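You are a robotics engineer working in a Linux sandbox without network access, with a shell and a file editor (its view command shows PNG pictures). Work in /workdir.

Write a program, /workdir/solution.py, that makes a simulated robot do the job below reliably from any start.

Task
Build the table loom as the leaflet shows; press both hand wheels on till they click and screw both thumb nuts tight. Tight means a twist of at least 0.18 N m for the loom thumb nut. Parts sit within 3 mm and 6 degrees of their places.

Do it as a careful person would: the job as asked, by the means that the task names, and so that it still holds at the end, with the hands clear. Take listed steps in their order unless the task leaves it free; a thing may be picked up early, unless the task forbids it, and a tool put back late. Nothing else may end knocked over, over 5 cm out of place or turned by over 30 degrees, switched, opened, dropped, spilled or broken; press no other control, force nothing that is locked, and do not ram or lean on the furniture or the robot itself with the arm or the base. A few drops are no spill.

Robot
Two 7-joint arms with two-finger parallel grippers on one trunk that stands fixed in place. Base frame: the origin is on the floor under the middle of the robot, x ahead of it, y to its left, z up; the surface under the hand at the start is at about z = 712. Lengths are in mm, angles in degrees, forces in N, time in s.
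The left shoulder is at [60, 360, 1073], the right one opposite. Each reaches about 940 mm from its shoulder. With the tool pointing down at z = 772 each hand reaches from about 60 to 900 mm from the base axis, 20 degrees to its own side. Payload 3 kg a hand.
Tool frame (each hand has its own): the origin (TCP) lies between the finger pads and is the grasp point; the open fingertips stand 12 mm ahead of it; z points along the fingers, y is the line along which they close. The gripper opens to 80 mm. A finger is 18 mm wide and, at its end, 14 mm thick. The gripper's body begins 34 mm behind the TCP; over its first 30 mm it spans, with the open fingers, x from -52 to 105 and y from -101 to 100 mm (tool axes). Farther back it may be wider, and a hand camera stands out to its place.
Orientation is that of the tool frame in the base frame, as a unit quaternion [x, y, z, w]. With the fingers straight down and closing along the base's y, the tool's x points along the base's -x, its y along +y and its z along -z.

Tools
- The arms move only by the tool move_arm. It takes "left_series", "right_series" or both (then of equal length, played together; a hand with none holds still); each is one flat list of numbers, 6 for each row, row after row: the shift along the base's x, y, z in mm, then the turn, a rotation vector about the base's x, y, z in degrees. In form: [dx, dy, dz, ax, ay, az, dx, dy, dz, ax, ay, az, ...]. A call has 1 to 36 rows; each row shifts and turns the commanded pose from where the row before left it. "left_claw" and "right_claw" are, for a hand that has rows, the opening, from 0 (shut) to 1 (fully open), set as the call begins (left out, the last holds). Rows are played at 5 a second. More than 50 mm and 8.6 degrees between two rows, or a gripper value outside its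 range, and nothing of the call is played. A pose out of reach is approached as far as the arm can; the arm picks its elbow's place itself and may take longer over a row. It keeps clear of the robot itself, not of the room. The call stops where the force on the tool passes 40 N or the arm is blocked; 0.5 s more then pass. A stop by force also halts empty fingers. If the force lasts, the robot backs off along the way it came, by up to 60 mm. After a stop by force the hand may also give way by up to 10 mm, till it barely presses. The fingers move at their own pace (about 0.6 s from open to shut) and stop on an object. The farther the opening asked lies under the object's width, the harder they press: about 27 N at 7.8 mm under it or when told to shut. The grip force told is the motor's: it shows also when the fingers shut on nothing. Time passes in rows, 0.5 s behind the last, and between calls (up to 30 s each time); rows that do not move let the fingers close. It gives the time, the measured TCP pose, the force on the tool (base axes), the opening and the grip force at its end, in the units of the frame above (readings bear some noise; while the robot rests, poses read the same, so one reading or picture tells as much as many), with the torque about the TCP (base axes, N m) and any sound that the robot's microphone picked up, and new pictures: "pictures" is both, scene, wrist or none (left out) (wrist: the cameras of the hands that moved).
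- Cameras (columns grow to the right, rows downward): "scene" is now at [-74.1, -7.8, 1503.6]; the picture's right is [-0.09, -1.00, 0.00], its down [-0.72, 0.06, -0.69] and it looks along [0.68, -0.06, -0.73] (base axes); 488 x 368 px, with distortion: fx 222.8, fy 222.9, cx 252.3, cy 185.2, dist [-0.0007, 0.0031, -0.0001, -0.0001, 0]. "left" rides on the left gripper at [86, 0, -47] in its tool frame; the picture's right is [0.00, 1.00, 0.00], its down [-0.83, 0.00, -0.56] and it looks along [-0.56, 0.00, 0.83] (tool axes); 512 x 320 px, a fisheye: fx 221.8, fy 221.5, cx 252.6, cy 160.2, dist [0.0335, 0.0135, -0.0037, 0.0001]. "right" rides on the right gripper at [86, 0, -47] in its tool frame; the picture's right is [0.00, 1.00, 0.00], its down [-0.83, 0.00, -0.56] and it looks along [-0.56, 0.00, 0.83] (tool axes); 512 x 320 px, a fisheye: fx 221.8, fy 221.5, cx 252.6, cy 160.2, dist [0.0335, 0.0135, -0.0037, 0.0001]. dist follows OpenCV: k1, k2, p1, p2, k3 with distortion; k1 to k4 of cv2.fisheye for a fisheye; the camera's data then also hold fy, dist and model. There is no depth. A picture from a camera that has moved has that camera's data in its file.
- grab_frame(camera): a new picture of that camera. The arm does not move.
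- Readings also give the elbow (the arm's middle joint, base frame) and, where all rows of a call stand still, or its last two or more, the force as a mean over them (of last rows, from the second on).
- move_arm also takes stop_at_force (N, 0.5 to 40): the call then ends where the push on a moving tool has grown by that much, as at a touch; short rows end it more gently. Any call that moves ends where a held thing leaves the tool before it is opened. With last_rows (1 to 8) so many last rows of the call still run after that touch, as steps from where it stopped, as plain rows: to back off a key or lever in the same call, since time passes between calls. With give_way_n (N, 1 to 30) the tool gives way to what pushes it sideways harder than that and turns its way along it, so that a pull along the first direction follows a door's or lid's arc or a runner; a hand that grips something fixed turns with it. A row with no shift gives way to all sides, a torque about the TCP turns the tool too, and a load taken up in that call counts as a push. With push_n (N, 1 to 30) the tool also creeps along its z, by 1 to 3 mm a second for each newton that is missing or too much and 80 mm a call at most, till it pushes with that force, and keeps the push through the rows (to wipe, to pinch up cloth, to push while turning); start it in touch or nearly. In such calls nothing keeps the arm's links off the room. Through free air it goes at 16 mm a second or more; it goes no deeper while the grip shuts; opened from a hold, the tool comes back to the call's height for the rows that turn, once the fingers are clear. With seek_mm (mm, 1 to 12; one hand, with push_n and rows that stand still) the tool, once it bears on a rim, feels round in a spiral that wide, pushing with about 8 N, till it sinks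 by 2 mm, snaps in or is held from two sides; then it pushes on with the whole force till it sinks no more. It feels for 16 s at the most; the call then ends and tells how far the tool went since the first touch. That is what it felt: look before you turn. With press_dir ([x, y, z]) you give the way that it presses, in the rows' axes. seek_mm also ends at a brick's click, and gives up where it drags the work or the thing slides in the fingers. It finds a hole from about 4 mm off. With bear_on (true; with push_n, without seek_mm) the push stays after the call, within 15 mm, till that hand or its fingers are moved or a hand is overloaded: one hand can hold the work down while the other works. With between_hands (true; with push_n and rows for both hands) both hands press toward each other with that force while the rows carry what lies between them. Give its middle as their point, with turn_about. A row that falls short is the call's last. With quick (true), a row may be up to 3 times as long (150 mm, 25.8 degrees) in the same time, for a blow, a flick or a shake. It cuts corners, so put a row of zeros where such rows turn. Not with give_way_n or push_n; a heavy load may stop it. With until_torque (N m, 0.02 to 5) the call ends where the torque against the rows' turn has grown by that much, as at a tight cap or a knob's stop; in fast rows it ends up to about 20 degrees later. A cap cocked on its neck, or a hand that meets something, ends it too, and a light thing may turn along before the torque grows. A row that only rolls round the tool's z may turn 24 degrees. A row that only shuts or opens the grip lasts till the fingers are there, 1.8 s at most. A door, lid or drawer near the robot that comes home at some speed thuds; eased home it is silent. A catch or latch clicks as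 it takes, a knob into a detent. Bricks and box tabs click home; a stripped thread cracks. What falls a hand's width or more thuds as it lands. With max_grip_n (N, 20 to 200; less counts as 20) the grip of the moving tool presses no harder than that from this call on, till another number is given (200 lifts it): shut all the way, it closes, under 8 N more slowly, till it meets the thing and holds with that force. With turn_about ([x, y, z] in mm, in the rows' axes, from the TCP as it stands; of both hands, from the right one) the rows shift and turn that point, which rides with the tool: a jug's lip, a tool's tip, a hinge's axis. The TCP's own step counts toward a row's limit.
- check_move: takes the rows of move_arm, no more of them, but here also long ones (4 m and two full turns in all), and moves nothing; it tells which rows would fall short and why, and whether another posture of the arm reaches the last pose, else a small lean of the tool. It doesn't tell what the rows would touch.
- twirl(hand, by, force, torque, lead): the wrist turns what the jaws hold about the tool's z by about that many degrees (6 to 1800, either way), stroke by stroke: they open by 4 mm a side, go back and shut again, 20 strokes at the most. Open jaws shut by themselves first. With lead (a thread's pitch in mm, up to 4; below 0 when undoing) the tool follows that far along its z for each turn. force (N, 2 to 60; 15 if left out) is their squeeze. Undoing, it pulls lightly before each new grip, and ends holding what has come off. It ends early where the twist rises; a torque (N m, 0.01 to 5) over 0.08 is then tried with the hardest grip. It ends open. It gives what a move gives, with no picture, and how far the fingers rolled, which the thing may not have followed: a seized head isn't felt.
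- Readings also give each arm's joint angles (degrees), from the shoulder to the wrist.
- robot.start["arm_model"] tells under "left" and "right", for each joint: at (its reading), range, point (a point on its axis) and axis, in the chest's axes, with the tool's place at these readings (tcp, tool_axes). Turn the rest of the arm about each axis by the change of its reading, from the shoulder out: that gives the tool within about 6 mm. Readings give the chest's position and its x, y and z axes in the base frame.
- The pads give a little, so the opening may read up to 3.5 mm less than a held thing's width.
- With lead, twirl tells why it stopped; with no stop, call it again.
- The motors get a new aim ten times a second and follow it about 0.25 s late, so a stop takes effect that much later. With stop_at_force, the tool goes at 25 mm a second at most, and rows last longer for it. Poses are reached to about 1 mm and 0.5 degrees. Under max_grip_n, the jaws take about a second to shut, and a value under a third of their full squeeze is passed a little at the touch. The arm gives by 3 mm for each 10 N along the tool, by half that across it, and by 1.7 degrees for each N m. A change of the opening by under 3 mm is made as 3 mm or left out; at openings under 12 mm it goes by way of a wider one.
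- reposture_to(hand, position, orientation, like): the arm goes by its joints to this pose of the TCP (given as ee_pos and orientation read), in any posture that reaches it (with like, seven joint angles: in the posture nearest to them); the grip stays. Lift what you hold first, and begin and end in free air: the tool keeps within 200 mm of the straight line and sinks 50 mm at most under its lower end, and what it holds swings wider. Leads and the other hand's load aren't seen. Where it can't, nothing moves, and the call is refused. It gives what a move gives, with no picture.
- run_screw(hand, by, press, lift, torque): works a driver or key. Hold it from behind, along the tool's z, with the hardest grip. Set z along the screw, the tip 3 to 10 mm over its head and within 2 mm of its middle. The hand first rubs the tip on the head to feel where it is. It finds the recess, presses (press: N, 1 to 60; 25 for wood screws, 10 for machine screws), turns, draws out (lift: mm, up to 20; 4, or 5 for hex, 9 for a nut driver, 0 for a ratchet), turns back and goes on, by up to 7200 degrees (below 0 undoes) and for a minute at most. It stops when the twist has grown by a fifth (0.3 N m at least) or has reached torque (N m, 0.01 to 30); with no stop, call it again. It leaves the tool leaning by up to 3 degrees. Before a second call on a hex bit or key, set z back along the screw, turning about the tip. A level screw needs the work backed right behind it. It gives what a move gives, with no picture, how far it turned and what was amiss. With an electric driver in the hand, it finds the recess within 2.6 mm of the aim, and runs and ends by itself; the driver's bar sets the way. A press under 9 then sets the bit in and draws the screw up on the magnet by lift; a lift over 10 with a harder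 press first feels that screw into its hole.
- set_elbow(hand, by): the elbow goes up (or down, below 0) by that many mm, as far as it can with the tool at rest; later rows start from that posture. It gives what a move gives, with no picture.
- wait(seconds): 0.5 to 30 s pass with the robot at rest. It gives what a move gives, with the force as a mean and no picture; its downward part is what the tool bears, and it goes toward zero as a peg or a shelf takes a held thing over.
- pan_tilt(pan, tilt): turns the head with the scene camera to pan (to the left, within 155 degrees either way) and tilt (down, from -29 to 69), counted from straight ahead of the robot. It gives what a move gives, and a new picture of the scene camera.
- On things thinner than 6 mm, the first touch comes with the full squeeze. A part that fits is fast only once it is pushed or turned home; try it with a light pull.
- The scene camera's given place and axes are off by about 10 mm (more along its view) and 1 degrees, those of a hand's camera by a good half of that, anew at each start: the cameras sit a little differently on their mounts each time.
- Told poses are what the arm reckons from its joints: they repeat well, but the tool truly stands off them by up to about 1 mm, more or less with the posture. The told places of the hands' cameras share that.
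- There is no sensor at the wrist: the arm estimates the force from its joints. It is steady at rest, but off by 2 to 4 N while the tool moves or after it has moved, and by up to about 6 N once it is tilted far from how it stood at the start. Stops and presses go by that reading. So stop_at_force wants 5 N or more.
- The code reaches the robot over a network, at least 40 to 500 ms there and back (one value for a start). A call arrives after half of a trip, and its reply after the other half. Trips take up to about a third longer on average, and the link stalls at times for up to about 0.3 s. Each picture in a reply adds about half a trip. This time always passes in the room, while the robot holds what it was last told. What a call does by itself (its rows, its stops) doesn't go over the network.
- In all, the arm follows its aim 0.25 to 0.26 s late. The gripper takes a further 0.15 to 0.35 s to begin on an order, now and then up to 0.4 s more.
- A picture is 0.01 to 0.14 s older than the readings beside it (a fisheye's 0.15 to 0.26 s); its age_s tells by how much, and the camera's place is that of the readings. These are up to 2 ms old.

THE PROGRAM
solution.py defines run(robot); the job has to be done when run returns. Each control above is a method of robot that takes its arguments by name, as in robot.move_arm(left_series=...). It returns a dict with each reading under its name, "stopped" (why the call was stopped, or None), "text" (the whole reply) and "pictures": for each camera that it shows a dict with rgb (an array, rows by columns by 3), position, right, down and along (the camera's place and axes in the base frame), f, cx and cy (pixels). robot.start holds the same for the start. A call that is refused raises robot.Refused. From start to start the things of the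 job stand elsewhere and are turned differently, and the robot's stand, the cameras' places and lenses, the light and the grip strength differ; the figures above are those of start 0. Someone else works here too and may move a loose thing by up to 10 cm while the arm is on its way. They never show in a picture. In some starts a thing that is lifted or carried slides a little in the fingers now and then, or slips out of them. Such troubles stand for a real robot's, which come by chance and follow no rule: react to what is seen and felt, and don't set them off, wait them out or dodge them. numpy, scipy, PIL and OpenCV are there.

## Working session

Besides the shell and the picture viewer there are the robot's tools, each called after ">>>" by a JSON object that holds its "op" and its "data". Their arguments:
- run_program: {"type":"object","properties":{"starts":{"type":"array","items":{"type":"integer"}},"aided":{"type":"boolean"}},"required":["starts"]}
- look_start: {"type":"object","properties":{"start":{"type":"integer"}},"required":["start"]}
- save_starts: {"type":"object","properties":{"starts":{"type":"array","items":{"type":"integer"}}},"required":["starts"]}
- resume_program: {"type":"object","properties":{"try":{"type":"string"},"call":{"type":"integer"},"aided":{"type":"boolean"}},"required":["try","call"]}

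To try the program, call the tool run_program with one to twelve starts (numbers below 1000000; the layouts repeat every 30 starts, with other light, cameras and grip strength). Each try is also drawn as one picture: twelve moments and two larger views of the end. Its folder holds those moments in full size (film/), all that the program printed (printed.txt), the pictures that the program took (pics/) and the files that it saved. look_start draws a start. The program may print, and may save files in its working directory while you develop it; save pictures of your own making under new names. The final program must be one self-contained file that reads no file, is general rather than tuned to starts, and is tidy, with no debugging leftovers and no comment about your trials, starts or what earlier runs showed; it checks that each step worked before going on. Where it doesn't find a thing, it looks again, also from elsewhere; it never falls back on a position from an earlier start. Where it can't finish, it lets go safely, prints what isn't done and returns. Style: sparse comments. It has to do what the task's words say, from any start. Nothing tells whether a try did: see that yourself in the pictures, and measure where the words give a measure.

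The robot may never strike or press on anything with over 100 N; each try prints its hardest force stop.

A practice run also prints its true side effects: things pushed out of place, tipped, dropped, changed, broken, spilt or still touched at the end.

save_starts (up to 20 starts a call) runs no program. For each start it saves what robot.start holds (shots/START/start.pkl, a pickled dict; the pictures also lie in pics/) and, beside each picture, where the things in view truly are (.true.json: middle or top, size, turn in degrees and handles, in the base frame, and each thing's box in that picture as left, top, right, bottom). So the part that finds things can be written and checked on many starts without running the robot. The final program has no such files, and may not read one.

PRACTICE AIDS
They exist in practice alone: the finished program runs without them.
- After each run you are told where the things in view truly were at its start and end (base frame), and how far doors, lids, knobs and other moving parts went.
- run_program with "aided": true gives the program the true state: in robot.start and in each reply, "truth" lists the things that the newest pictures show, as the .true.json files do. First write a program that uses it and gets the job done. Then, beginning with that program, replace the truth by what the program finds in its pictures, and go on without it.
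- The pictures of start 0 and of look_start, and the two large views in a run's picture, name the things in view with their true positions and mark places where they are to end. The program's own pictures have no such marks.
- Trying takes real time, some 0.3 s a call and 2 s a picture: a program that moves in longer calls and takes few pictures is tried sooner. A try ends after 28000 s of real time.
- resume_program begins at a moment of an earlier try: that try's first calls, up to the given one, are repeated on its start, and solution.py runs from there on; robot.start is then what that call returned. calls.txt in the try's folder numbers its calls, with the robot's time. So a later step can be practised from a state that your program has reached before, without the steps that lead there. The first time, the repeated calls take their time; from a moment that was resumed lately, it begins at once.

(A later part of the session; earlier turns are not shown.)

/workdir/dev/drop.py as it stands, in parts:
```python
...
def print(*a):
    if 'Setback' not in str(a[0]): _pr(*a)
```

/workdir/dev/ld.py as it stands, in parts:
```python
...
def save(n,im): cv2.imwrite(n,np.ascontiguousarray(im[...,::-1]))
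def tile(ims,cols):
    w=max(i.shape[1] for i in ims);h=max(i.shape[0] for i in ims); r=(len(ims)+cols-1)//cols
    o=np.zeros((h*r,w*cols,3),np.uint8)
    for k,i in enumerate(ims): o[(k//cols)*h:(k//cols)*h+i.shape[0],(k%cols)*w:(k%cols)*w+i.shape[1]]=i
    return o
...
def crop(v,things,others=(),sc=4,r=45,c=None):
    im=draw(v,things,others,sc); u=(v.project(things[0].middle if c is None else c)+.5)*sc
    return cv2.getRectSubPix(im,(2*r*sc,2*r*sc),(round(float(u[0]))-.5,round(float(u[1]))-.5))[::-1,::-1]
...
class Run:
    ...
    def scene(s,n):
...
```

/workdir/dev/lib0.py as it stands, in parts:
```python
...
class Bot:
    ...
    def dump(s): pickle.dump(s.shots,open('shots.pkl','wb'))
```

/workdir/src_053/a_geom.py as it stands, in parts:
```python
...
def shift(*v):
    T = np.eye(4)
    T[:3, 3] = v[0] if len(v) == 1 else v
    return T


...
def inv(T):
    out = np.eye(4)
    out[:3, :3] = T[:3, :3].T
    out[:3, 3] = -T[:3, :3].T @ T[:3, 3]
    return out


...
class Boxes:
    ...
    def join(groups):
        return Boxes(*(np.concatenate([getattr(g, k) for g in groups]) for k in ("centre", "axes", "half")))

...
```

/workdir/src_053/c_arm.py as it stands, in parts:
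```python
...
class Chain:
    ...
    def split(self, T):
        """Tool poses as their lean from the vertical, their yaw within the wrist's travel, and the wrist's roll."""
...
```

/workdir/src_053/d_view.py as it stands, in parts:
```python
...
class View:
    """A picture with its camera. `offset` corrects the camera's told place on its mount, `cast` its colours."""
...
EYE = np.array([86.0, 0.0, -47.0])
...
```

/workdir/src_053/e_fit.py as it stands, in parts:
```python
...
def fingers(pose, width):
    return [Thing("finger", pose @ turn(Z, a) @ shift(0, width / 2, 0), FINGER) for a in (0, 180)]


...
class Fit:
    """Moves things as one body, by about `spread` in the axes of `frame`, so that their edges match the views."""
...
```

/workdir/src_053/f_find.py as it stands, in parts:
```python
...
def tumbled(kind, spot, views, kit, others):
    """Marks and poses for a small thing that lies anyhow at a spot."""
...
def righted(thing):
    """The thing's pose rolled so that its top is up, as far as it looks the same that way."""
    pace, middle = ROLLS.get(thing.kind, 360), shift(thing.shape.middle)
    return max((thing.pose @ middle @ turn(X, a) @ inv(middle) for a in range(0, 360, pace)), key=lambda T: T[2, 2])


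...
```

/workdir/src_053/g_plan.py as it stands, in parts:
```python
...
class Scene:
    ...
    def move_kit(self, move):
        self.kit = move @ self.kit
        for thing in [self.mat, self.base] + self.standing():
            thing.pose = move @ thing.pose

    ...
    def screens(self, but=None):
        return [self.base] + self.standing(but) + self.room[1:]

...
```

```bash
cd /workdir && export OMP_NUM_THREADS=1 OPENBLAS_NUM_THREADS=1 && cat > dev/t67.py <<'E'
import glob,pickle,re,sys,numpy as np
# beam offsets (truth) before the first nut is turned, and key events after
rows=[]
for d in sorted(glob.glob('/workdir/runs/0*_start*')):
    r=int(d.split('/')[-1][:3])
    if r<16: continue
    try: S=pickle.load(open(d+'/snaps.pkl','rb'))[0]; L=open(d+'/log.txt').read().split('\n')
    except Exception: continue
    st=[int(l.split()[0]) for l in L if '===== far nut' in l]
    if not st or not any(s['truth'] for s in S): continue
    n0=st[0]
    out=[]
    for sy in (1,-1):
        tr=[];ev=None
        for s in S:
            k=s['state']['kit'][:3,3]
            if not s['state']['seats'][14][1]: continue
            sides=[t['centre'][0] for t in s['truth'] if 'side' in t['name']]
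            b=[t for t in s['truth'] if 'beam' in t['name'] and abs(t['centre'][1]-k[1]-100*sy)<15]
            for t in s['truth']:
                if 'key' in t['name'] and ev is None:
                    c=np.array(t['centre'])-k
                    if c[1]*sy>40 and not (abs(abs(c[0])-60)<4 and abs(abs(c[1])-100)<4 and abs(c[2]-51)<1.6 and t['tilt']<5): ev=(s['n'],'far' if c[0]>0 else 'near')
            if len(sides)==2 and b: tr.append((s['n'],b[0]['centre'][0]-np.mean(sides)+8.25))
        pre=[v for n,v in tr if ev is None or n<ev[0]]; post=[v for n,v in tr if ev and n>=ev[0]]
        def runs(v):
            o=[]
            for x in v:
                if not o or o[-1]!=x: o.append(x)
            return ' '.join('%.1f'%x for x in o[:7])
        out.append('%s %-28s %-14s %-10s'%('LR'[sy<0],runs(pre),ev or '',runs(post[:1])))
    print(d[14:].ljust(13),' | '.join(out))
E
python3 dev/t67.py | sed 's/  */ /g' | cut -c1-140
```

```text
016_start22 L (583, 'near') 0.8 | R (583, 'near') 1.8 
020_start12 L 1.2 (493, 'near') 1.2 | R 1.2 (493, 'near') 1.2 
020_start4 L 1.8 (455, 'near') 1.8 | R 1.8 (455, 'near') 1.8 
021_start33 L 1.8 2.2 (669, 'far') 2.2 | R 1.8 2.2 (669, 'far') 2.2 
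023_start31 L 2.2 (416, 'near') 2.2 | R 2.2 (416, 'near') 2.2 
023_start46 L 1.2 (431, 'far') 1.2 | R 2.2 (431, 'near') 2.2 
023_start60 L 1.2 (574, 'near') 1.2 | R 1.2 (574, 'far') 1.2 
024_start64 L 1.2 | R 2.2 (683, 'far') 2.2 
024_start65 L 2.2 1.2 (939, 'near') 1.2 | R 1.2 (939, 'near') 1.2 
024_start66 L 1.2 0.2 (873, 'far') 0.2 | R 2.2 (866, 'far') 0.2 
024_start68 L 0.8 0.2 0.8 (648, 'far') 0.8 | R 1.8 1.2 0.8 (648, 'near') 0.8 
024_start69 L (488, 'far') 1.2 | R (488, 'near') 1.2 
024_start71 L 5.2 4.8 (926, 'far') 5.2 | R -1.8 (655, 'near') -1.8 
024_start73 L 1.2 0.8 | R 2.2 1.2 0.8 
024_start74 L (529, 'far') 1.8 | R (529, 'far') 0.8 
024_start75 L (436, 'near') 1.2 | R (436, 'near') 2.2 
027_start120 L (643, 'far') -15.2 | R (643, 'far') -16.2 
027_start122 L 1.2 (472, 'near') 1.8 | R 1.2 (472, 'far') 1.8 
027_start123 L 1.2 0.8 1.2 (593, 'far') 0.8 | R 1.2 0.8 1.2 (593, 'far') 0.8 
027_start124 L 1.2 | R 1.2 
027_start127 L 1.2 (653, 'far') 1.2 | R 1.2 (653, 'near') 1.2 
027_start130 L 1.2 (500, 'near') 1.2 | R 1.2 (500, 'far') 1.2 
027_start131 L 1.2 (523, 'far') 1.2 | R 1.2 (523, 'near') 1.2 
027_start132 L 1.2 (457, 'near') 1.2 | R 1.2 (457, 'near') 1.2 
027_start134 L (553, 'far') 1.2 | R (553, 'far') 1.2 
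027_start135 L (413, 'near') 1.2 | R (413, 'near') 2.2 
027_start137 L 0.2 (440, 'near') 0.2 | R 1.2 (440, 'far') 1.2 
027_start138 L 1.2 (429, 'near') 1.2 | R 1.2 (429, 'near') 1.2 
032_start153 L 1.2 (494, 'far') 1.2 | R 1.2 (591, 'far') 1.2 
032_start154 L 1.2 (445, 'near') 1.2 | R 2.2 (445, 'near') 2.2 
032_start157 L (552, 'far') 1.2 | R (552, 'near') 1.2 
032_start160 L 1.8 1.2 1.8 | R 1.8 2.2 1.2 -0.2 
032_start165 L 1.2 (446, 'near') 1.2 | R 1.2 (446, 'near') 1.2 
032_start169 L 1.8 1.2 1.8 | R 1.8 1.2 1.8 
032_start170 L 1.2 0.8 (674, 'far') 0.8 | R 1.2 0.8 (674, 'far') 0.8 
032_start171 L 1.2 2.2 1.8 (614, 'near') 1.8 | R 2.2 1.2 0.8 (614, 'far') 0.8 
032_start172 L 1.2 (522, 'near') 1.2 | R 1.2 (522, 'near') 1.2 
032_start173 L 1.2 (456, 'near') 1.2 | R 1.2 (456, 'near') 1.2 
032_start174 L (436, 'far') 1.2 | R (436, 'near') 1.2 
034_start175 L 1.2 (570, 'near') 1.2 | R 1.2 (570, 'far') 1.2 
034_start176 L 1.2 (589, 'far') 1.2 | R 1.2 (589, 'far') 1.2 
034_start177 L 1.2 1.8 0.8 1.2 0.8 | R 1.2 1.8 1.2 (672, 'far') -0.2 
034_start178 L 1.2 (428, 'far') 1.2 | R 1.2 (428, 'near') 1.2 
034_start179 L 1.8 2.2 1.8 1.2 | R 1.8 2.2 1.8 1.2 
034_start181 L (457, 'near') 1.2 | R (457, 'far') 1.2 
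034_start182 L 1.2 1.8 (703, 'near') 1.8 | R 1.2 1.8 (703, 'near') 1.8 
034_start186 L 1.2 (524, 'near') 1.2 | R 1.2 (524, 'near') 1.2 
034_start188 L (820, 'near') 1.2 | R (820, 'near') 1.2 
034_start189 L 1.2 1.8 2.2 (748, 'far') 2.2 | R 1.2 (631, 'far') 1.2 
034_start194 L 1.2 (551, 'far') 1.2 | R 1.2 -0.8 0.2 
037_start203 L 1.2 | R 1.2 
038_start1 L 2.2 1.8 (734, 'near') 1.8 | R 2.2 1.8 (727, 'far') -2.2 
038_start2 L (779, 'far') 1.2 | R 0.2 (798, 'far') 0.2 
038_start4 L 0.8 (501, 'near') 0.8 | R 1.8 (501, 'near') 1.8 
038_start5 L (608, 'near') 2.2 | R (608, 'near') 1.2 
038_start6 L (801, 'near') 2.2 | R (801, 'far') 0.2 
038_start8 L (508, 'far') 2.2 | R (508, 'near') 2.2 
040_start215 L 0.2 -0.2 0.2 0.8 0.2 | R 1.2 0.8 (594, 'far') 1.2 
040_start221 L 1.2 (663, 'far') 1.2 | R 1.2 (663, 'near') 1.2 
042_start215 L -0.2 | R 0.8 
043_start315 L (489, 'near') 2.2 | R (489, 'near') 2.2 
043_start316 L 1.2 (454, 'near') 1.2 | R 1.2 (454, 'far') 1.2 
043_start317 L (463, 'far') 1.2 | R (463, 'far') 1.2 
043_start318 L 1.2 2.2 (850, 'near') 2.2 | R 1.2 (850, 'near') 1.2 
043_start319 L (548, 'far') 1.2 | R (548, 'near') 1.2 
043_start320 L 1.8 2.2 1.2 1.8 1.2 | R 1.8 1.2 2.2 1.2 1.8 2.2 
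043_start321 L 1.2 (486, 'near') 1.2 | R 1.2 (486, 'far') 1.2 
043_start322 L 1.2 (876, 'near') 1.2 | R 1.2 0.2 0.8 
043_start323 L 1.2 (872, 'far') 1.2 | R 1.2 0.2 (872, 'near') 0.2 
043_start324 L 1.8 (446, 'far') 1.8 | R 1.8 (446, 'near') 1.8 
043_start325 L 1.2 (1032, 'near') 1.2 | R 1.2 (901, 'far') 1.2 
046_start326 L 1.2 0.2 -0.8 2.8 | R 1.2 0.2 -0.8 -0.2 
046_start327 L 1.2 3.2 2.2 0.2 (750, 'near') 0.2 | R 1.2 (587, 'far') -1.8 
046_start328 L (423, 'far') 1.8 | R (423, 'near') 1.8 
046_start329 L 1.2 (437, 'near') 1.2 | R 1.2 (437, 'far') 1.2 
046_start330 L 1.2 1.8 1.2 1.8 (750, 'far') 1.8 | R 1.2 1.8 -0.2 0.2 -0.2 (764, 'far') -0.2 
046_start331 L 2.2 0.2 1.8 | R 1.2 0.2 -0.2 
046_start332 L 1.2 (462, 'near') 1.2 | R 1.2 (462, 'far') 1.2 
046_start333 L 0.2 0.8 2.2 (691, 'far') 2.2 | R 1.2 (578, 'far') 1.8 
046_start334 L 2.2 (527, 'near') 2.2 | R 2.2 (527, 'near') 2.2 
046_start335 L 1.2 (642, 'near') 1.2 | R 1.2 (642, 'near') 1.2 
046_start336 L 1.2 (537, 'near') 0.2 | R 1.2 (537, 'far') 0.2 
```

```bash
cd /workdir && grep -H "watch" runs/0*/log.txt | grep -E "key" | sed 's/runs\///; s/\/log.txt//; s/  */ /g' | cut -c1-200 | head -50; grep -l watch runs/0*/log.txt | wc -l
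```

```text
027_start120: 758 1523.8 watch move w 38.2 F [0.0 1.0 0.2] side[121, -1, 16] t78 side[-59, 0, 55] t0 beam[-7, 100, 24] t84 rod[16, 61, 13] t97 heddle[2, 18, 55] t4 beam[-8, -102, 24] t84 rod[14, -75, 
027_start120: 766 1542.2 watch claw w 79.4 F [-0.7 0.3 -0.7] side[121, 2, 16] t78 side[-59, 3, 55] t0 beam[-7, 103, 24] t84 rod[16, 64, 13] t97 heddle[2, 21, 55] t4 beam[-8, -99, 24] t84 rod[14, -72, 
027_start120: 770 1550.6 watch move w 38.0 F [-0.6 1.2 -1.1] side[121, -1, 16] t78 side[-59, 0, 55] t0 beam[-7, 100, 24] t84 rod[16, 61, 13] t97 heddle[2, 18, 55] t4 beam[-8, -102, 24] t84 rod[14, -75
027_start120: 794 1604.6 watch move w 38.0 F [-1.3 0.9 -1.0] side[121, -1, 16] t78 side[-59, 0, 55] t0 beam[-7, 100, 24] t84 rod[16, 61, 13] t97 heddle[2, 18, 55] t4 beam[-8, -102, 24] t84 rod[14, -75
027_start122: 534 1055.2 watch move w 23.8 F [-1.0 -2.3 0.1] heddle[0, 16, 58] t0 heddle[0, -16, 58] t0 key[61, -99, 49] t0
027_start122: 573 1124.2 watch claw w 33.9 F [-1.6 1.6 -0.5] side[58, -2, 55] t0 rod[-1, 60, 41] t90 heddle[-1, 14, 58] t0 rod[-1, -64, 41] t90 heddle[-1, -18, 58] t0 key[58, -101, 50] t0 key[-61, 98,
027_start122: 576 1135.5 watch stroke w 23.8 F [-2.7 1.2 -0.4] heddle[0, 14, 59] t0 heddle[0, -18, 59] t0 key[-59, -101, 50] t1 bar[1, -1, 107] t1
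027_start122: 580 1149.9 watch stroke w 23.8 F [-2.8 1.4 -0.7] heddle[0, 14, 59] t0 heddle[0, -18, 59] t0 key[-59, 98, 50] t2 bar[1, -1, 107] t1
027_start122: 581 1152.0 watch claw w 33.9 F [-1.9 1.2 -0.2] heddle[-1, 14, 58] t0 beam[-9, -101, 29] t90 heddle[-1, -18, 58] t0 key[-61, 98, 50] t0 key[-61, -101, 50] t0 bar[-1, -1, 106] t0
027_start122: 584 1163.2 watch stroke w 24.5 F [-3.6 1.2 -0.7] side[60, -2, 56] t1 heddle[1, 14, 59] t1 heddle[1, -18, 59] t1 key[-59, 98, 50] t2 key[-59, -101, 50] t2 bar[2, -1, 107] t1
027_start122: 585 1164.3 watch claw w 34.6 F [-1.9 0.8 -0.7] side[58, -2, 55] t0 heddle[-1, 14, 58] t0 heddle[-1, -18, 58] t0 key[-61, 98, 50] t0 key[-61, -101, 50] t0 bar[-1, -1, 106] t0
027_start122: 587 1170.9 watch claw w 25.5 F [-1.4 -1.3 0.1] heddle[0, 15, 59] t0 heddle[0, -18, 59] t0 key[-59, -101, 50] t1
027_start122: 588 1175.8 watch stroke w 25.5 F [-3.2 -0.8 -0.4] side[60, -2, 56] t1 heddle[1, 14, 59] t1 heddle[1, -18, 59] t1 key[-59, 98, 50] t2 bar[2, -1, 107] t1
027_start122: 589 1177.1 watch claw w 33.6 F [-1.6 0.1 -0.3] side[58, -2, 55] t0 heddle[-1, 15, 58] t0 heddle[-1, -18, 58] t0 key[-61, 98, 50] t0 key[-61, -101, 50] t0 bar[-1, -1, 106] t0
027_start122: 592 1188.5 watch stroke w 23.8 F [-1.8 2.6 -0.9] side[60, -2, 56] t2 side[-58, -2, 56] t2 heddle[1, 14, 60] t1 heddle[1, -18, 60] t1 key[60, -101, 50] t2 key[-59, 98, 50] t2 key[-59, -10
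027_start122: 593 1189.7 watch claw w 33.6 F [-0.7 1.2 -1.0] side[58, -2, 55] t0 side[-61, -2, 55] t0 heddle[-1, 14, 58] t0 heddle[-1, -18, 58] t0 key[58, -101, 50] t0 key[-61, 98, 50] t0 key[-61, -10
027_start122: 596 1201.3 watch stroke w 24.8 F [-3.9 0.3 -0.9] side[60, -2, 56] t1 side[-59, -1, 56] t2 heddle[1, 14, 60] t1 heddle[1, -18, 60] t1 key[60, -101, 50] t1 key[-59, 99, 50] t2 key[-59, -10
027_start122: 597 1202.6 watch claw w 33.9 F [-1.2 0.5 -0.8] side[58, -2, 55] t0 side[-61, -1, 55] t0 heddle[-1, 14, 58] t0 heddle[-1, -18, 58] t0 key[58, -101, 50] t0 key[-61, 99, 50] t0 key[-61, -10
027_start122: 600 1214.4 watch stroke w 25.5 F [-2.4 2.6 -0.7] side[60, -2, 56] t1 side[-59, -1, 56] t2 heddle[1, 14, 59] t1 heddle[1, -18, 59] t0 key[60, -101, 50] t1 key[-59, 99, 50] t2 key[-59, -10
027_start122: 601 1215.7 watch claw w 34.3 F [-1.4 0.9 -0.7] side[-61, -2, 55] t0 heddle[-1, 14, 58] t0 heddle[-1, -18, 58] t0 key[58, -101, 50] t0 key[-61, 99, 50] t0 key[-61, -101, 50] t0 bar[-1, -1
027_start122: 604 1226.8 watch stroke w 23.8 F [-6.4 1.9 0.6] side[-59, -1, 56] t2 heddle[1, 14, 59] t1 heddle[1, -18, 59] t0 key[60, -101, 50] t1 key[-59, 99, 50] t2 bar[2, -1, 107] t1
027_start122: 605 1228.2 watch claw w 33.6 F [-1.1 0.4 -0.2] side[-61, -1, 55] t0 heddle[0, 14, 58] t0 heddle[0, -18, 58] t0 key[58, -101, 50] t0 key[-61, 99, 50] t0 bar[0, -1, 106] t0
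027_start122: 608 1239.4 watch stroke w 23.8 F [-3.4 0.8 -0.4] side[-59, -1, 56] t2 heddle[1, 14, 59] t0 heddle[1, -18, 59] t0 key[-59, 99, 51] t2 key[-59, -101, 50] t2
027_start122: 609 1240.8 watch claw w 33.6 F [-2.3 0.5 -0.4] heddle[-1, 14, 59] t0 heddle[-1, -18, 59] t0 key[-61, 98, 50] t1
027_start122: 616 1266.5 watch stroke w 25.2 F [-7.0 1.7 0.8] heddle[1, 14, 59] t0 heddle[1, -18, 59] t0 key[60, -101, 50] t0 key[-59, 98, 51] t2
027_start122: 630 1290.0 watch move w 24.1 F [-1.1 1.8 -0.9] heddle[0, 15, 59] t0 heddle[0, -17, 59] t0 key[58, -101, 50] t0
027_start122: 680 1350.5 watch move w 79.4 F [-2.4 1.0 -0.5] side[59, 0, 56] t0 heddle[0, 16, 59] t0 rod[0, -62, 41] t90 heddle[1, -16, 59] t0 key[-59, 100, 50] t0
027_start122: 684 1358.8 watch move w 79.4 F [-2.3 2.2 -1.1] side[-59, 1, 55] t0 beam[-7, 101, 28] t90 rod[0, 62, 40] t90 heddle[0, 17, 58] t0 beam[-8, -99, 28] t90 heddle[1, -15, 58] t0 key[59, -99, 
027_start122: 688 1363.5 watch move w 79.4 F [-1.0 1.1 -1.8] side[57, 0, 56] t0 side[-61, 0, 56] t0 beam[-9, 100, 29] t90 rod[-2, 61, 41] t90 heddle[-2, 16, 59] t0 beam[-10, -100, 29] t90 rod[-2, -62,
027_start122: 692 1369.5 watch claw w 79.4 F [-1.7 2.6 0.2] side[59, 0, 54] t0 side[-59, 0, 54] t0 beam[-7, 100, 27] t90 rod[0, 61, 39] t90 heddle[0, 16, 57] t0 beam[-8, -100, 27] t90 rod[0, -62, 39] 
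027_start123: 655 1344.3 watch move w 23.8 F [0.2 1.7 1.9] side[58, 0, 55] t0 side[-61, -1, 55] t1 beam[-2, 90, 29] t90 rod[-2, 61, 40] t90 heddle[-2, 16, 58] t0 beam[-11, -101, 28] t90 rod[-3, -63, 4
027_start123: 657 1346.6 watch move w 23.6 F [0.9 -0.1 0.8] side[58, 2, 55] t0 beam[-3, 92, 29] t89 heddle[-2, 17, 58] t0 beam[-10, -99, 28] t90 rod[-4, -61, 40] t90 heddle[-3, -15, 58] t0 key[59, 102
027_start123: 659 1348.6 watch move w 24.0 F [-0.4 -1.6 1.3] heddle[-3, 17, 58] t1 heddle[-3, -15, 58] t0 key[-67, 106, 46] t89
027_start123: 661 1350.6 watch move w 24.6 F [-5.4 -4.2 2.9] heddle[-3, 17, 58] t0 heddle[-3, -15, 58] t0 key[-62, -100, 49] t1
027_start123: 662 1351.6 watch move w 24.8 F [-4.7 -5.6 1.5] heddle[-3, 17, 58] t0 heddle[-3, -15, 58] t0 key[-69, 107, 47] t93 bar[-2, 2, 105] t0
027_start123: 666 1355.5 watch move w 25.4 F [-5.7 -5.4 3.6] side[-62, 0, 57] t1 beam[-4, 93, 31] t90 heddle[-3, 18, 59] t1 heddle[-3, -15, 59] t1 key[-69, 107, 49] t94 key[-62, -100, 51] t1
027_start123: 669 1358.8 watch claw w 33.8 F [-0.3 1.7 -1.1] rod[-5, 63, 41] t91 heddle[-4, 17, 58] t1 heddle[-4, -15, 58] t0 key[-70, 107, 47] t96 key[-63, -100, 49] t1 bar[-3, 1, 106] t1
027_start123: 671 1362.3 watch claw w 25.8 F [-1.4 -0.6 2.3] heddle[-5, 17, 58] t1 heddle[-5, -15, 58] t0 key[57, 103, 49] t0 key[-70, 107, 47] t100 wheel[-143, 124, 3] t83
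027_start123: 673 1365.6 watch claw w 33.8 F [-0.9 1.4 3.2] heddle[-6, 17, 58] t0 beam[-12, -99, 28] t90 rod[-6, -60, 40] t90 heddle[-6, -14, 58] t0 key[54, -97, 50] t0
027_start123: 676 1369.5 watch move w 23.6 F [-0.4 -5.5 1.7] beam[-6, 94, 30] t90 rod[-7, 64, 41] t91 heddle[-6, 18, 58] t0 heddle[-6, -14, 58] t0 key[-72, 108, 47] t104 key[-65, -100, 49] t0 shuttle[
027_start123: 678 1371.5 watch move w 23.6 F [0.2 -6.6 0.2] side[-66, 1, 56] t0 heddle[-7, 19, 59] t0 heddle[-7, -13, 59] t0 key[55, 105, 49] t0 key[53, -95, 50] t0 wheel[-145, 125, 3] t83
027_start123: 679 1372.5 watch move w 23.6 F [-1.6 -8.0 0.3] side[54, 5, 56] t1 heddle[-7, 19, 59] t0 heddle[-7, -13, 59] t0 key[-73, 108, 47] t124
027_start123: 680 1373.4 watch move w 23.6 F [-4.7 -8.8 2.5] heddle[-6, 19, 59] t1 heddle[-6, -13, 59] t0 key[-72, 108, 48] t128
027_start123: 682 1375.4 watch move w 23.6 F [-11.8 -10.4 9.3] heddle[-6, 20, 60] t1 heddle[-6, -12, 60] t1 key[-71, 109, 50] t129 key[-64, -98, 51] t1
027_start123: 686 1379.3 watch move w 23.6 F [-7.5 -6.6 5.5] rod[-5, 66, 43] t92 heddle[-5, 20, 60] t1 heddle[-5, -12, 60] t1 key[58, 105, 49] t1
027_start123: 687 1380.3 watch move w 23.6 F [-6.4 -9.2 8.3] beam[-4, 95, 32] t89 heddle[-4, 20, 60] t2 rod[-5, -59, 43] t89 heddle[-5, -13, 60] t1 key[55, -95, 51] t1 key[-68, 107, 51] t128
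027_start123: 690 1383.2 watch move w 23.6 F [-6.8 -9.6 5.3] heddle[-4, 20, 60] t1 heddle[-4, -12, 60] t1 key[60, 104, 49] t1 shuttle[-171, -288, -8] t0
027_start123: 691 1384.2 watch move w 23.6 F [-8.0 -4.7 4.9] side[58, 5, 56] t1 heddle[-4, 20, 60] t1 heddle[-4, -12, 60] t1 key[-68, 109, 50] t129 wheel[-145, 127, 3] t83
027_start123: 695 1388.3 watch move w 23.6 F [-2.1 -2.5 0.3] heddle[-2, 20, 60] t1 heddle[-3, -12, 60] t1 key[-62, -97, 52] t1 bar[-1, 3, 108] t1
027_start123: 697 1390.2 watch move w 23.6 F [1.2 -4.3 0.0] heddle[-2, 21, 60] t2 rod[-4, -57, 43] t89 heddle[-3, -11, 60] t1 key[-66, 110, 51] t129
47
```

```bash
cd /workdir && ls dev/x*.py; head -50 dev/hop.py; sed -n 640,660p runs/053_start239/calls.txt | cut -c1-260
```

```text
dev/x0.py
dev/x1.py
dev/x10.py
dev/x11.py
dev/x12.py
dev/x13.py
dev/x2.py
dev/x3.py
dev/x4.py
dev/x5.py
dev/x6.py
dev/x7.py
dev/x8.py
dev/x9.py

# ---- practice only: what makes keys hop
D.cap=5000; LIMIT=2400; D.first=True
_init3=Builder.__init__
def init(self,robot):
    _init3(self,robot); S=self.scene.seats
    if int(robot.start['left_ee_pos'][0]*10)%2: S[-3],S[-2]=S[-2],S[-3]
Builder.__init__=init
_screw=Builder.screw
def screw(self,arm,seat,start):
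    if not D.first: return _screw(self,arm,seat,start)
    D.first=False; D.watch=None; D.verbose=False; seen={}; T0=time.time()
    def check(what):
        out=[]
        for t in self.link.state.get('truth') or []:
            c=np.array(t['centre'])-self.scene.kit[:3,3].round(); key=(c[0]>0,c[1]>0); o=seen.setdefault(key,t['tilt']) if 'key' in t['name'] else None
            if o is not None and abs(t['tilt']-o)>7: out.append('key%s t%d>%d'%(c.astype(int).tolist(),o,t['tilt'])); seen[key]=t['tilt']
        log('HOP' if out else 'st',str(seat).split()[0],what,'n',sum('key' in t['name'] for t in self.link.state.get('truth') or []),*out)
    def roll(a,b,dz,pace):
        n=int(np.ceil(abs(b-a)/pace)); arm.play([start@shift(0,0,dz[0]+(dz[1]-dz[0])*k/n)@turn(Z,a+(b-a)*k/n) for k in range(1,n+1)],until_torque=.5)
    for k in range(2):
        arm.grip(0,max_grip_n=20); roll(0,180,(0,.5),8.4); arm.grip(34); roll(180,0,(0,0),23)
    for k in range(1000):
        V=('plain','fast','still','press')[k%4]
        for s in (1,-1):
            a,b=(0,180)[::s]; arm.grip(0,max_grip_n=20)
            if V=='still': arm.go(start,rest=21)
            else: roll(a,b,(1.5,1.5) if V=='press' else (.25-.25*s,.25+.25*s),23 if V=='fast' else 8.4)
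            arm.play([start@turn(Z,b*(V!='still'))] if V=='press' else [arm.aim],34,**({'pictures':'scene'} if s<0 else {}))
        check(V)
        if time.time()-T0>LIMIT: break
    seat.turned=360; seat.fast=True
    return _screw(self,arm,seat,start)
Builder.screw=screw
640 1180.1 s move_arm
641 1181.3 s move_arm
642 1182.9 s move_arm
643 1184.8 s move_arm
644 1186.6 s move_arm
645 1187.6 s move_arm
646 1187.7 s grab_frame
647 1189.3 s move_arm
648 1189.4 s grab_frame
649 1190.4 s move_arm
650 1192.0 s move_arm
651 1193.6 s move_arm
652 1194.8 s move_arm
653 1196.2 s move_arm
654 1197.5 s move_arm
655 1199.0 s move_arm
656 1200.6 s move_arm
657 1200.7 s grab_frame
658 1204.8 s move_arm
659 1206.2 s move_arm
660 1206.3 s grab_frame
```

```bash
cd /workdir && export OMP_NUM_THREADS=1 OPENBLAS_NUM_THREADS=1 && cat dev/t65.py && python3 dev/t65.py 053_start240 946 954 970 978 1005 1017 | tail -2 | cut -c1-100; python3 dev/fake.py 053_start240 748 18
```

```text
# python3 dev/t65.py RUN_startS from to [step] : pictures between two calls
exec(open('/workdir/dev/ld.py').read())
d=sys.argv[1]
P=[p for p in sorted(glob.glob(f'runs/{d}/pics/*.png'),key=lambda f:int(os.path.basename(f).split('_')[0])) if 'scene' not in p and not os.path.basename(p).startswith('000')]
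C=[(int(l.split()[0]),float(l.split()[1])) for l in open(f'runs/{d}/calls.txt') if 'grab_frame' in l]
if len(sys.argv)==2: print(' '.join(f'{c}{os.path.basename(p).split("_")[1][0]}' for p,(c,t) in zip(P,C))); sys.exit()
N=[int(x) for x in sys.argv[2:]]; ims=[]
for p,(c,t) in zip(P,C):
    if c in N:
        im=np.ascontiguousarray((255*(cv2.imread(p)[::-1,::-1,::-1]/255.)**.75).astype(np.uint8)); cv2.putText(im,f'{c} {t:.0f}s',(5,20),0,.6,(255,255,0),2); ims.append(im)
save('tmp/v.png',tile(ims,3))
8 0.6235287693031777 [ 714.9  -110.19  732.85]
8 0.6163080154968297 [ 714.99 -110.08  734.17]
```

View /workdir/tmp/v.png

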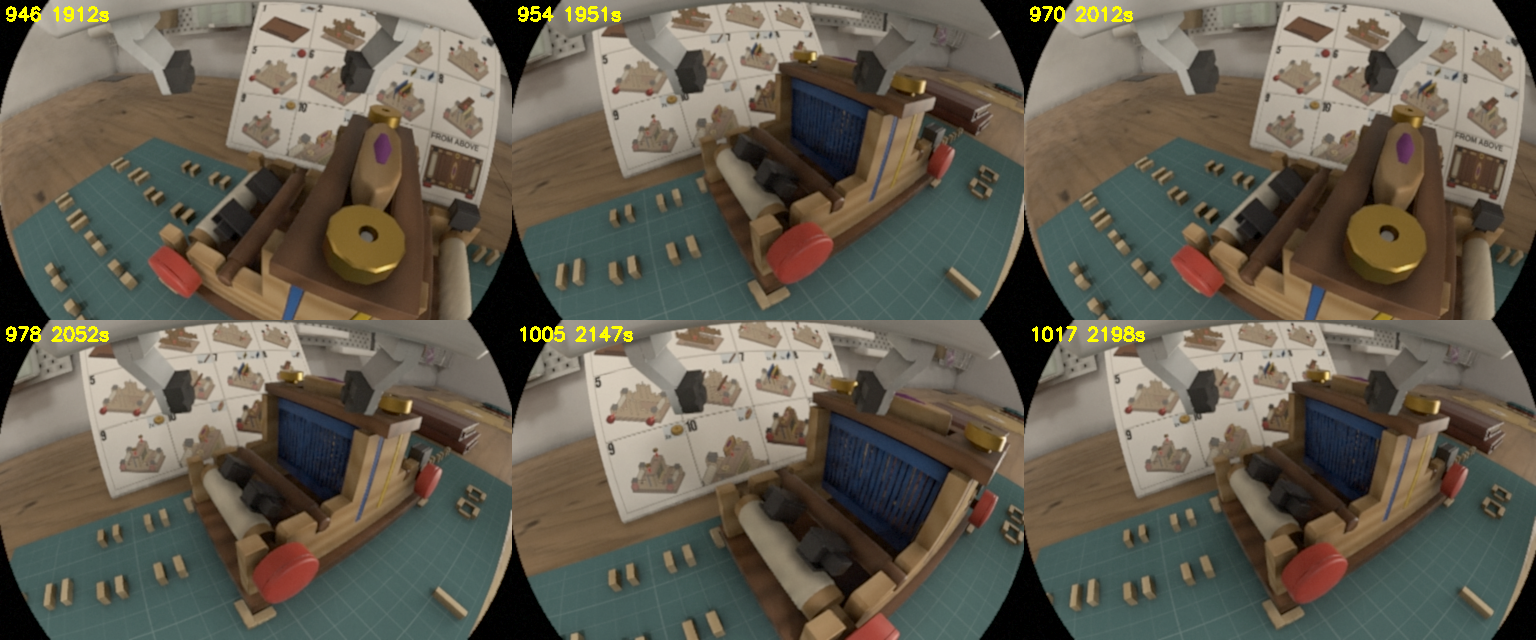

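```bash
cd /workdir && export OMP_NUM_THREADS=1 OPENBLAS_NUM_THREADS=1 && cat > dev/fk.py <<'E'
exec(open('/workdir/dev/ld.py').read())
class Faked:
    def __init__(s,d):
        s.d=d; s.start=int(d.split('start')[1])
        P=[p for p in sorted(glob.glob(f'runs/{d}/pics/*.png'),key=lambda f:int(os.path.basename(f).split('_')[0])) if 'scene' not in p and not os.path.basename(p).startswith('000')]
        C=[int(l.split()[0]) for l in open(f'runs/{d}/calls.txt') if 'grab_frame' in l]; s.P=dict(zip(C,P))
        S=pickle.load(open(f'runs/{d}/snaps.pkl','rb'))[1]; s.S={-1:dict(state=S[list(S)[0]],arm='left')}
        s.sc=Run.scene(s,-1)
    def view(s,n):
        M=shift(EYE); M[:3,:3]=Rotation.from_matrix(np.array([[0,1,0],[-.83,0,-.56],[-.56,0,.83]]).T).as_matrix()
        f=s.P[n]; a=s.sc.arms['right' in f]; p=json.load(open(f[:-3]+'json')); p['rgb']=cv2.imread(f)[...,::-1]
        v=View(p,a.offset,a.cast); v.fingers=fingers(v.told@inv(M),80); v.n=n; return v
    def trim(s,V):
        sc=s.sc; loom=[sc.base]+[x.part for x in sc.seats if x.part and x.kind in('side','bar')]
        for sp in ((4,4,1,0,0,1),(1.5,1.5,.7,0,0,.3)):
            f=Fit(V,loom,[t for t in sc.screens() if t not in loom],sc.kit,sp); sc.move_kit(f.move)
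        return f.support
E
cat > dev/t68.py <<'E'
exec(open('/workdir/dev/fk.py').read())
F=Faked('053_start240'); sc=F.sc; V=[F.view(n) for n in (946,954,1005)]
print(F.trim(V),sc.kit[:3,3])
K=[]
for s in sc.seats[4:6]: sc.parts.remove(s.part); s.part=None; s.done=False
for p in ((691,-25,777),(746,-25,777)):
    r=tumbled('key',np.array(p,float),V,sc.kit,sc.screens()); m,t=max(r,key=lambda f:f[0]); t.pose=righted(t); sc.parts.append(t); K.append(t)
    print(m,(inv(sc.kit)@t.pose).round(2))
save('tmp/v.png',tile([crop(v,K,[t for t in sc.screens() if t not in K],4,60) for v in V],3))
pickle.dump((sc.kit,[t.pose for t in K]),open('tmp/k240.pkl','wb'))
E
python3 dev/t68.py; cat src/f_find.py
```

```text
0.447225887255374 [ 716.64 -109.05  734.52]
0.896285254004798 [[ -0.     0.     1.   -25.9 ]
 [  0.8   -0.6    0.    84.65]
 [  0.6    0.8    0.    45.13]
 [  0.     0.     0.     1.  ]]
0.91644463361022 [[ 0.01 -0.03 -1.   29.63]
 [ 0.79  0.61 -0.02 84.46]
 [ 0.61 -0.79  0.03 44.64]
 [ 0.    0.    0.    1.  ]]

# ---------------------------------------------------------------- finding loose things

# How each kind of small thing may lie: its own direction that points up, and the yaws that tell it apart.
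HALF, FULL = range(0, 180, 20), range(0, 360, 20)
RESTS = {
    "key": [(Z, HALF), (X, FULL), (Y, FULL), (unit(X + Z), FULL), (-Z, HALF)],
    "nut": [(Z, [0]), (-Z, [0]), (unit(X + 1.7 * Z), range(0, 360, 45)), (X, HALF)],
    "shuttle": [(Z, HALF), (unit(Y + 2.5 * Z), FULL), (Y, FULL), (-Z, HALF)],
    "wheel": [(Z, FULL), (X, [0]), (-X, [0])],
}
# The colours that give each kind away, how high they lie and how wide their patch is.
SIGNS = {"key": (("dark",), 14, 7), "nut": (("brass", "yellow"), 9, 7), "shuttle": (("purple",), 16, 4),
         "wheel": (("red",), 15, 9)}
ATTITUDES = Rotation.from_quat(np.random.default_rng(0).standard_normal((250, 4))).as_rotvec(degrees=True)
ROLLS = {"beam": 2, "rod": 2, "wheel": 2, "bar": 180, "blue heddle": 180, "yellow heddle": 180}


def upright(up):
    return turn(X, 180) if up @ Z < -0.999 else swing(up, Z)


def ground(points):
    """The height of the table, the mat or the base under points in the kit's frame."""
    x, y = points[..., 0], np.abs(points[..., 1])
    on_mat = (x > MAT_X[0]) & (x < MAT_X[1]) & (y < MAT_Y[1])
    return np.where((np.abs(x) < 75) & (y < 125), 0, np.where(on_mat, MAT_Z, TABLE_Z))


def votes(views, points, colours, things):
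    """For each point of a lattice the share of the views that show one of the colours there."""
    yes, total = 0, 0.3
    for view in views:
        pixels, seen = view.sees(points, things)
        weight = seen * (250 / norm(points - view.eye)) ** 2
        yes, total = yes + weight * sample(view.mask(*colours), pixels), total + weight
    return (yes / total).astype(np.float32)


def spots(kind, views, kit, things):
    """Where things of this kind may lie, the likeliest place first."""
    colours, height, size = SIGNS[kind]
    cell = 2.5
    points = lattice(np.arange(-232, 230, cell), np.arange(-520, 520, cell), 0)
    points[..., 2] = cv2.blur(ground(points), (7, 7)) + height
    points = apply(kit, points)
    share = votes(views, points, colours, things) ** 2
    blob = cv2.GaussianBlur(share, (0, 0), size / cell) - 0.7 * cv2.GaussianBlur(share, (0, 0), 3 * size / cell)
    peaks = np.argwhere((blob == cv2.dilate(blob, np.ones((15, 15)))) & (blob > 0.04))
    return sorted(((blob[i, j], points[i, j]) for i, j in peaks), key=lambda p: -p[0])


def track(views, thing, others, spread, tries=400, frame=None):
    """The thing as the views show it near its present pose, and a mark for the match (about 0 to 2)."""
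    fit = Fit(views, [thing], others, shift(thing.middle) if frame is None else frame, spread, tries)
    thing, mark = thing.at(fit.move @ thing.pose), fit.support + fit.score
    for view in views if thing.kind == "shuttle" else []:
        face = np.sign(thing.pose[:3, 2] @ (view.eye - thing.middle))
        yarn = sample(view.mask("purple"), view.project(apply(thing.pose, 8 * face * Z))[None, None]).item()
        mark += (0.4 * face * yarn - 0.3) / len(views)
    return thing, mark


def settled(thing, kit):
    """The thing laid flat on the ground, if it nearly lies so."""
    ups = [s * up for up, _ in RESTS[thing.kind] if np.abs(up).max() == 1 for s in (1, -1)]
    up = thing.pose[:3, :3] @ min(ups, key=lambda up: angle(up, thing.pose[2, :3]))
    pose = shift(thing.middle) @ swing(up, Z) @ shift(-thing.middle) @ thing.pose
    corners = apply(inv(kit) @ pose, thing.shape.corners)
    lifts = np.unique(ground(corners)) - corners[:, 2].min()
    lift = lifts[np.abs(lifts).argmin()]
    return thing.at(shift(lift * Z) @ pose) if angle(up, Z) < 12 and abs(lift) < 4 else None


def wrong_face(view, thing):
    """What a pose loses of its mark where a wheel's hole or a nut's hub is seen on the wrong face."""
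    eye = unit(apply(inv(thing.pose), view.eye))

    def reds(axis, level, radii):
        rings = apply(thing.pose, np.array([lathe(axis, (level, r)) for r in radii]))
        return np.log(sample(view.image, view.project(rings))[..., 0] + 5)

    if thing.kind == "wheel" and abs(eye[0]) > 0.3:
        hub, rim = np.median(reds(0, 8 * np.sign(eye[0]), (2, 12)), 1)
        return 0.5 * ((hub < rim - 0.27) != (eye[0] > 0))
    if thing.kind == "nut" and eye[2] > 0.4:
        return 0.25 * (np.ptp(reds(2, 6.5, np.arange(5.5, 10)), axis=0).mean() > 0.16)
    return 0


def misfit(thing, views, kit, resting=False):
    """What a pose loses of its mark for reaching into the ground, hovering instead of resting or showing a wrong face."""
    corners = apply(inv(kit) @ thing.pose, thing.shape.corners)
    depth = (np.min([ground(corners + 3 * way) for way in (X, -X, Y, -Y)], 0) - corners[:, 2]).max()
    return 0.15 * np.clip((abs(depth) if resting else depth) - 1.2, 0, 3) + sum(wrong_face(view, thing) for view in views)


def alike(a, b):
    """Whether two poses of a thing fill much the same space."""
    p, q = (apply(t.pose, t.shape.corners) for t in (a, b))
    reversed_wheel = a.kind == "wheel" and a.pose[:3, 0] @ b.pose[:3, 0] < 0
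    return norm(p[:, None] - q).min(1).max() < 0.25 * a.shape.radius and not reversed_wheel


def identify(kind, spot, views, kit, others):
    """Marks and likely poses for a thing of this kind near a spot, the best first."""
    shape, floor = SHAPES[kind], apply(kit, Z * ground(apply(inv(kit), spot)))[2]
    floor, guesses, found = floor if spot[2] < floor + 25 else spot[2] - 7, [], []
    for up, yaws in RESTS[kind]:
        row = []
        for yaw in yaws:
            pose = turn(Z, yaw) @ upright(up) @ shift(-shape.point.mean(0))
            thing = Thing(kind, shift(*spot[:2], floor - apply(pose, shape.corners)[:, 2].min()) @ pose)
            fit = Fit(views, [thing], others, shift(thing.middle), (3, 3, 2, 3, 3, 6), 300, ())
            row.append((fit.score, thing.at(fit.move @ thing.pose)))
        guesses += sorted(row, key=lambda g: -g[0])[:3]
    for _, thing in sorted(guesses, key=lambda g: -g[0])[:9]:
        thing, mark = track(views, thing, others, (1.5, 1.5, 1.5, 6, 6, 5))
        found.append((mark - 0.15 - misfit(thing, views, kit), thing))
        if thing := settled(thing, kit):
            thing, mark = track(views, thing, others, (1, 1, 0.6, 0.1, 0.1, 3))
            found.append((mark - misfit(thing, views, kit, True), thing))
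    return sorted(found, key=lambda f: -f[0])


def tumbled(kind, spot, views, kit, others):
    """Marks and poses for a small thing that lies anyhow at a spot."""
    found = [(0, Thing(kind, shift(spot) @ turn(v) @ shift(-SHAPES[kind].point.mean(0)))) for v in ATTITUDES]
    for keep, spread, rounds in ((len(found), (2.5, 2.5, 2.5, 10, 10, 10), ()), (30, (1.5, 1.5, 1.5, 7, 7, 7), ()),
                                 (8, (1.5, 1.5, 1.5, 4, 4, 4), ())):
        fits = [(Fit(views, [t], others, shift(t.middle), spread, 300, rounds), t) for _, t in found[:keep]]
        found = sorted(((fit.score, t.at(fit.move @ t.pose)) for fit, t in fits), key=lambda f: -f[0])
    found = [track(views, thing, others, (1, 1, 1, 3, 3, 3)) for _, thing in found]
    return [(mark - 0.15 - misfit(thing, views, kit), thing) for thing, mark in found]


class Looks:
    """How often each kind of thing shows each colour in some views; it tells where a lost thing has turned up."""

    KINDS = ["table", "mat", "base", "bystander", "holder", "finger", *SHAPES]
    LOW, BIN, BINS = np.array([-1.4, -2.0, 2.0]), np.array([0.025, 0.03, 0.25]), np.array([96, 100, 16])

    def __init__(self, views, scene):
        self.scene, counts = scene, np.zeros((len(self.KINDS), *self.BINS), np.float32)
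        for view in views:
            kinds, square = self.expected(view), np.ones((3, 3))
            plain = cv2.erode(kinds, square) == cv2.dilate(kinds, square)
            np.add.at(counts, (kinds[plain], *self.bins(view)[:, plain]), 1)
        self.share = gaussian_filter(counts, (0, 1, 1, 1.2)) / (counts.sum((1, 2, 3), keepdims=True) + 1)

    def bins(self, view):
        bins = np.clip((tints(view.image) - view.cast - self.LOW) / self.BIN, 0, self.BINS - 1)
        return np.moveaxis(bins, 2, 0).astype(int)

    def expected(self, view):
        """For each pixel the kind of thing that should show there."""
        kit, rays, things = self.scene.kit, view.rays(), self.scene.standing() + view.fingers
        low, high = (view.eye + rays * (kit[2, 3] + z - view.eye[2]) / np.minimum(rays[..., 2:], -0.01) for z in (MAT_Z, 0))
        level = np.maximum(ground(apply(inv(kit), low)), ground(apply(inv(kit), high)))
        kinds = np.where(level == 0, 2, ground(apply(inv(kit), low)) == MAT_Z)
        for thing in self.scene.room[1:]:
            kinds[thing.hides(view.eye, low.reshape(-1, 3), 5).reshape(kinds.shape)] = 3
        owner = view.paint(things)[1]
        return np.where(owner < 0, kinds, np.array([self.KINDS.index(t.kind) for t in things])[owner]).astype(np.uint8)

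    def evidence(self, kind, views, points):
        """For a lattice of points in the kit's frame, how much the views speak for a further thing of this kind there."""
        total, count = -0.5, 1.0
        for view in views:
            bins, kinds = self.bins(view), self.expected(view)
            own, usual = (self.share[(k, *bins)] for k in (self.KINDS.index(kind), kinds))
            odds = np.clip(np.log((own + 3e-6) / (usual + 3e-5)), -4, np.where(kinds == 3, 0, 2.5))
            pixels, seen = view.sees(apply(self.scene.kit, points), self.scene.standing())
            total, count = total + seen * sample(odds, pixels), count + seen
        return np.where(points[..., 2] > ground(points), total / count, -2)

    def sightings(self, kind, views):
        """Rough poses for a thing of this kind that lies anywhere and anyhow, the likeliest first."""
        shape, dice, cell = SHAPES[kind], np.random.default_rng(0), 4.0
        grid = np.moveaxis(np.mgrid[-240:240:cell, -520:520:cell, TABLE_Z - 2:150:cell], 0, -1)
        field = self.evidence(kind, views, grid.reshape(-1, grid.shape[2], 3)).reshape(grid.shape[:3])
        body = dice.uniform(shape.corners.min(0), shape.corners.max(0), (2000, 3))
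        body = body[shape.contains(body)][:150]
        centre = body.mean(0)

        def merit(poses):
            points = (body - centre) @ Rotation.from_quat(poses[:, 3:]).as_matrix().transpose(0, 2, 1) + poses[:, None, :3]
            index = np.moveaxis(np.rint((points - grid[0, 0, 0]) / cell).astype(int), 2, 0)
            return field.ravel()[np.ravel_multi_index(index, field.shape, mode="clip")].mean(1)

        weight = np.exp(4 * gaussian_filter(field, 1)).ravel()
        places = grid.reshape(-1, 3)[dice.choice(weight.size, 30000, p=weight / weight.sum())]
        poses = np.c_[places, unit(dice.standard_normal((len(places), 4)))]
        for keep, rounds, stride in ((1500, 12, 1.0), (300, 40, 0.5), (100, 60, 0.2)):
            poses = poses[np.argsort(-merit(poses))[:keep]]
            score = merit(poses)
            for _ in range(rounds):
                trials = poses + stride * dice.normal(0, [2 + shape.radius / 16] * 3 + [0.075] * 4, poses.shape)
                new = merit(trials)
                poses[new > score], score = trials[new > score], np.maximum(new, score)
        found = []
        for pose in poses[np.argsort(-score)[:(score > 0).sum()]]:
            R = turn(Rotation.from_quat(pose[3:]).as_rotvec(degrees=True))
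            thing = Thing(kind, self.scene.kit @ shift(pose[:3]) @ R @ shift(-centre))
            if len(found) < 8 and not any(alike(thing, t) for t in found):
                found.append(thing)
        return found


def righted(thing):
    """The thing's pose rolled so that its top is up, as far as it looks the same that way."""
    pace, middle = ROLLS.get(thing.kind, 360), shift(thing.shape.middle)
    return max((thing.pose @ middle @ turn(X, a) @ inv(middle) for a in range(0, 360, pace)), key=lambda T: T[2, 2])


def home_in(views, thing, others):
    """The mark and the pose of a large part whose place is only roughly known."""
    for spread in (8, 4, 1.5):
        thing, mark = track(views, thing, others, np.full(6, spread), 1500)
    return mark, thing


def bystanders(views, kit, things):
    """Blocks that stand for the leaflet, which leans back, and for books or the like beside the mat."""
    cell, found = 2.5, []
    floor = lattice(np.arange(-200, 400, cell), np.arange(-680, 680, cell), TABLE_Z + 4)
    off_mat = ground(floor) == TABLE_Z
    for colours, lean in ((("white", "cream", "dark"), 28), (("maroon", "red", "blue"), 0)):
        share = cv2.blur(votes(views, apply(kit, floor), colours, things), (3, 3))
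        patch = cv2.morphologyEx(((share > 0.45) & off_mat).astype(np.uint8), cv2.MORPH_CLOSE, np.ones((5, 5)))
        for outline in cv2.findContours(patch, cv2.RETR_EXTERNAL, cv2.CHAIN_APPROX_NONE)[0]:
            if cv2.contourArea(outline) * cell ** 2 < 5000:
                continue
            rim = floor[outline[:, 0, 1], outline[:, 0, 0]]
            away = heading(rim.mean(0) - np.clip(rim.mean(0), (MAT_X[0], MAT_Y[0], 0), (MAT_X[1], MAT_Y[1], 0)))
            lines = []
            for yaw in np.arange(away - 35, away + 35, 0.5):
                x = apply(turn(Z, -yaw), rim)[:, 0]
                lines += [((np.abs(x - d) < 2.5).sum(), yaw, d) for d in x.min() + np.arange(0, 50, 1.0)]
            _, yaw, distance = max(lines)
            frame = turn(Z, yaw) @ shift(distance + cell, 0, TABLE_Z)
            x, y, _ = apply(inv(frame), rim).T
            ends = y[np.abs(x) < 12].min() - 3, y[np.abs(x) < 12].max() + 3
            frame = kit @ frame @ turn(Y, lean)
            wall = lattice(np.arange(56, 300, 2.0), np.linspace(*ends, 20)[4:-4], 130)[..., ::-1]
            height = 330
            for view in [] if lean else views:
                pixels, seen = view.sees(apply(frame, wall), things)
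                clear = (seen & (sample(view.mask(*colours), pixels) < 0.3)).mean(1) > 0.8
                height = wall[clear, 0, 2].min(initial=height)
            found.append(Thing("bystander", frame, Shape([box((0 if lean else -10, 200), ends, (0, height))], 50)))
    return found
```

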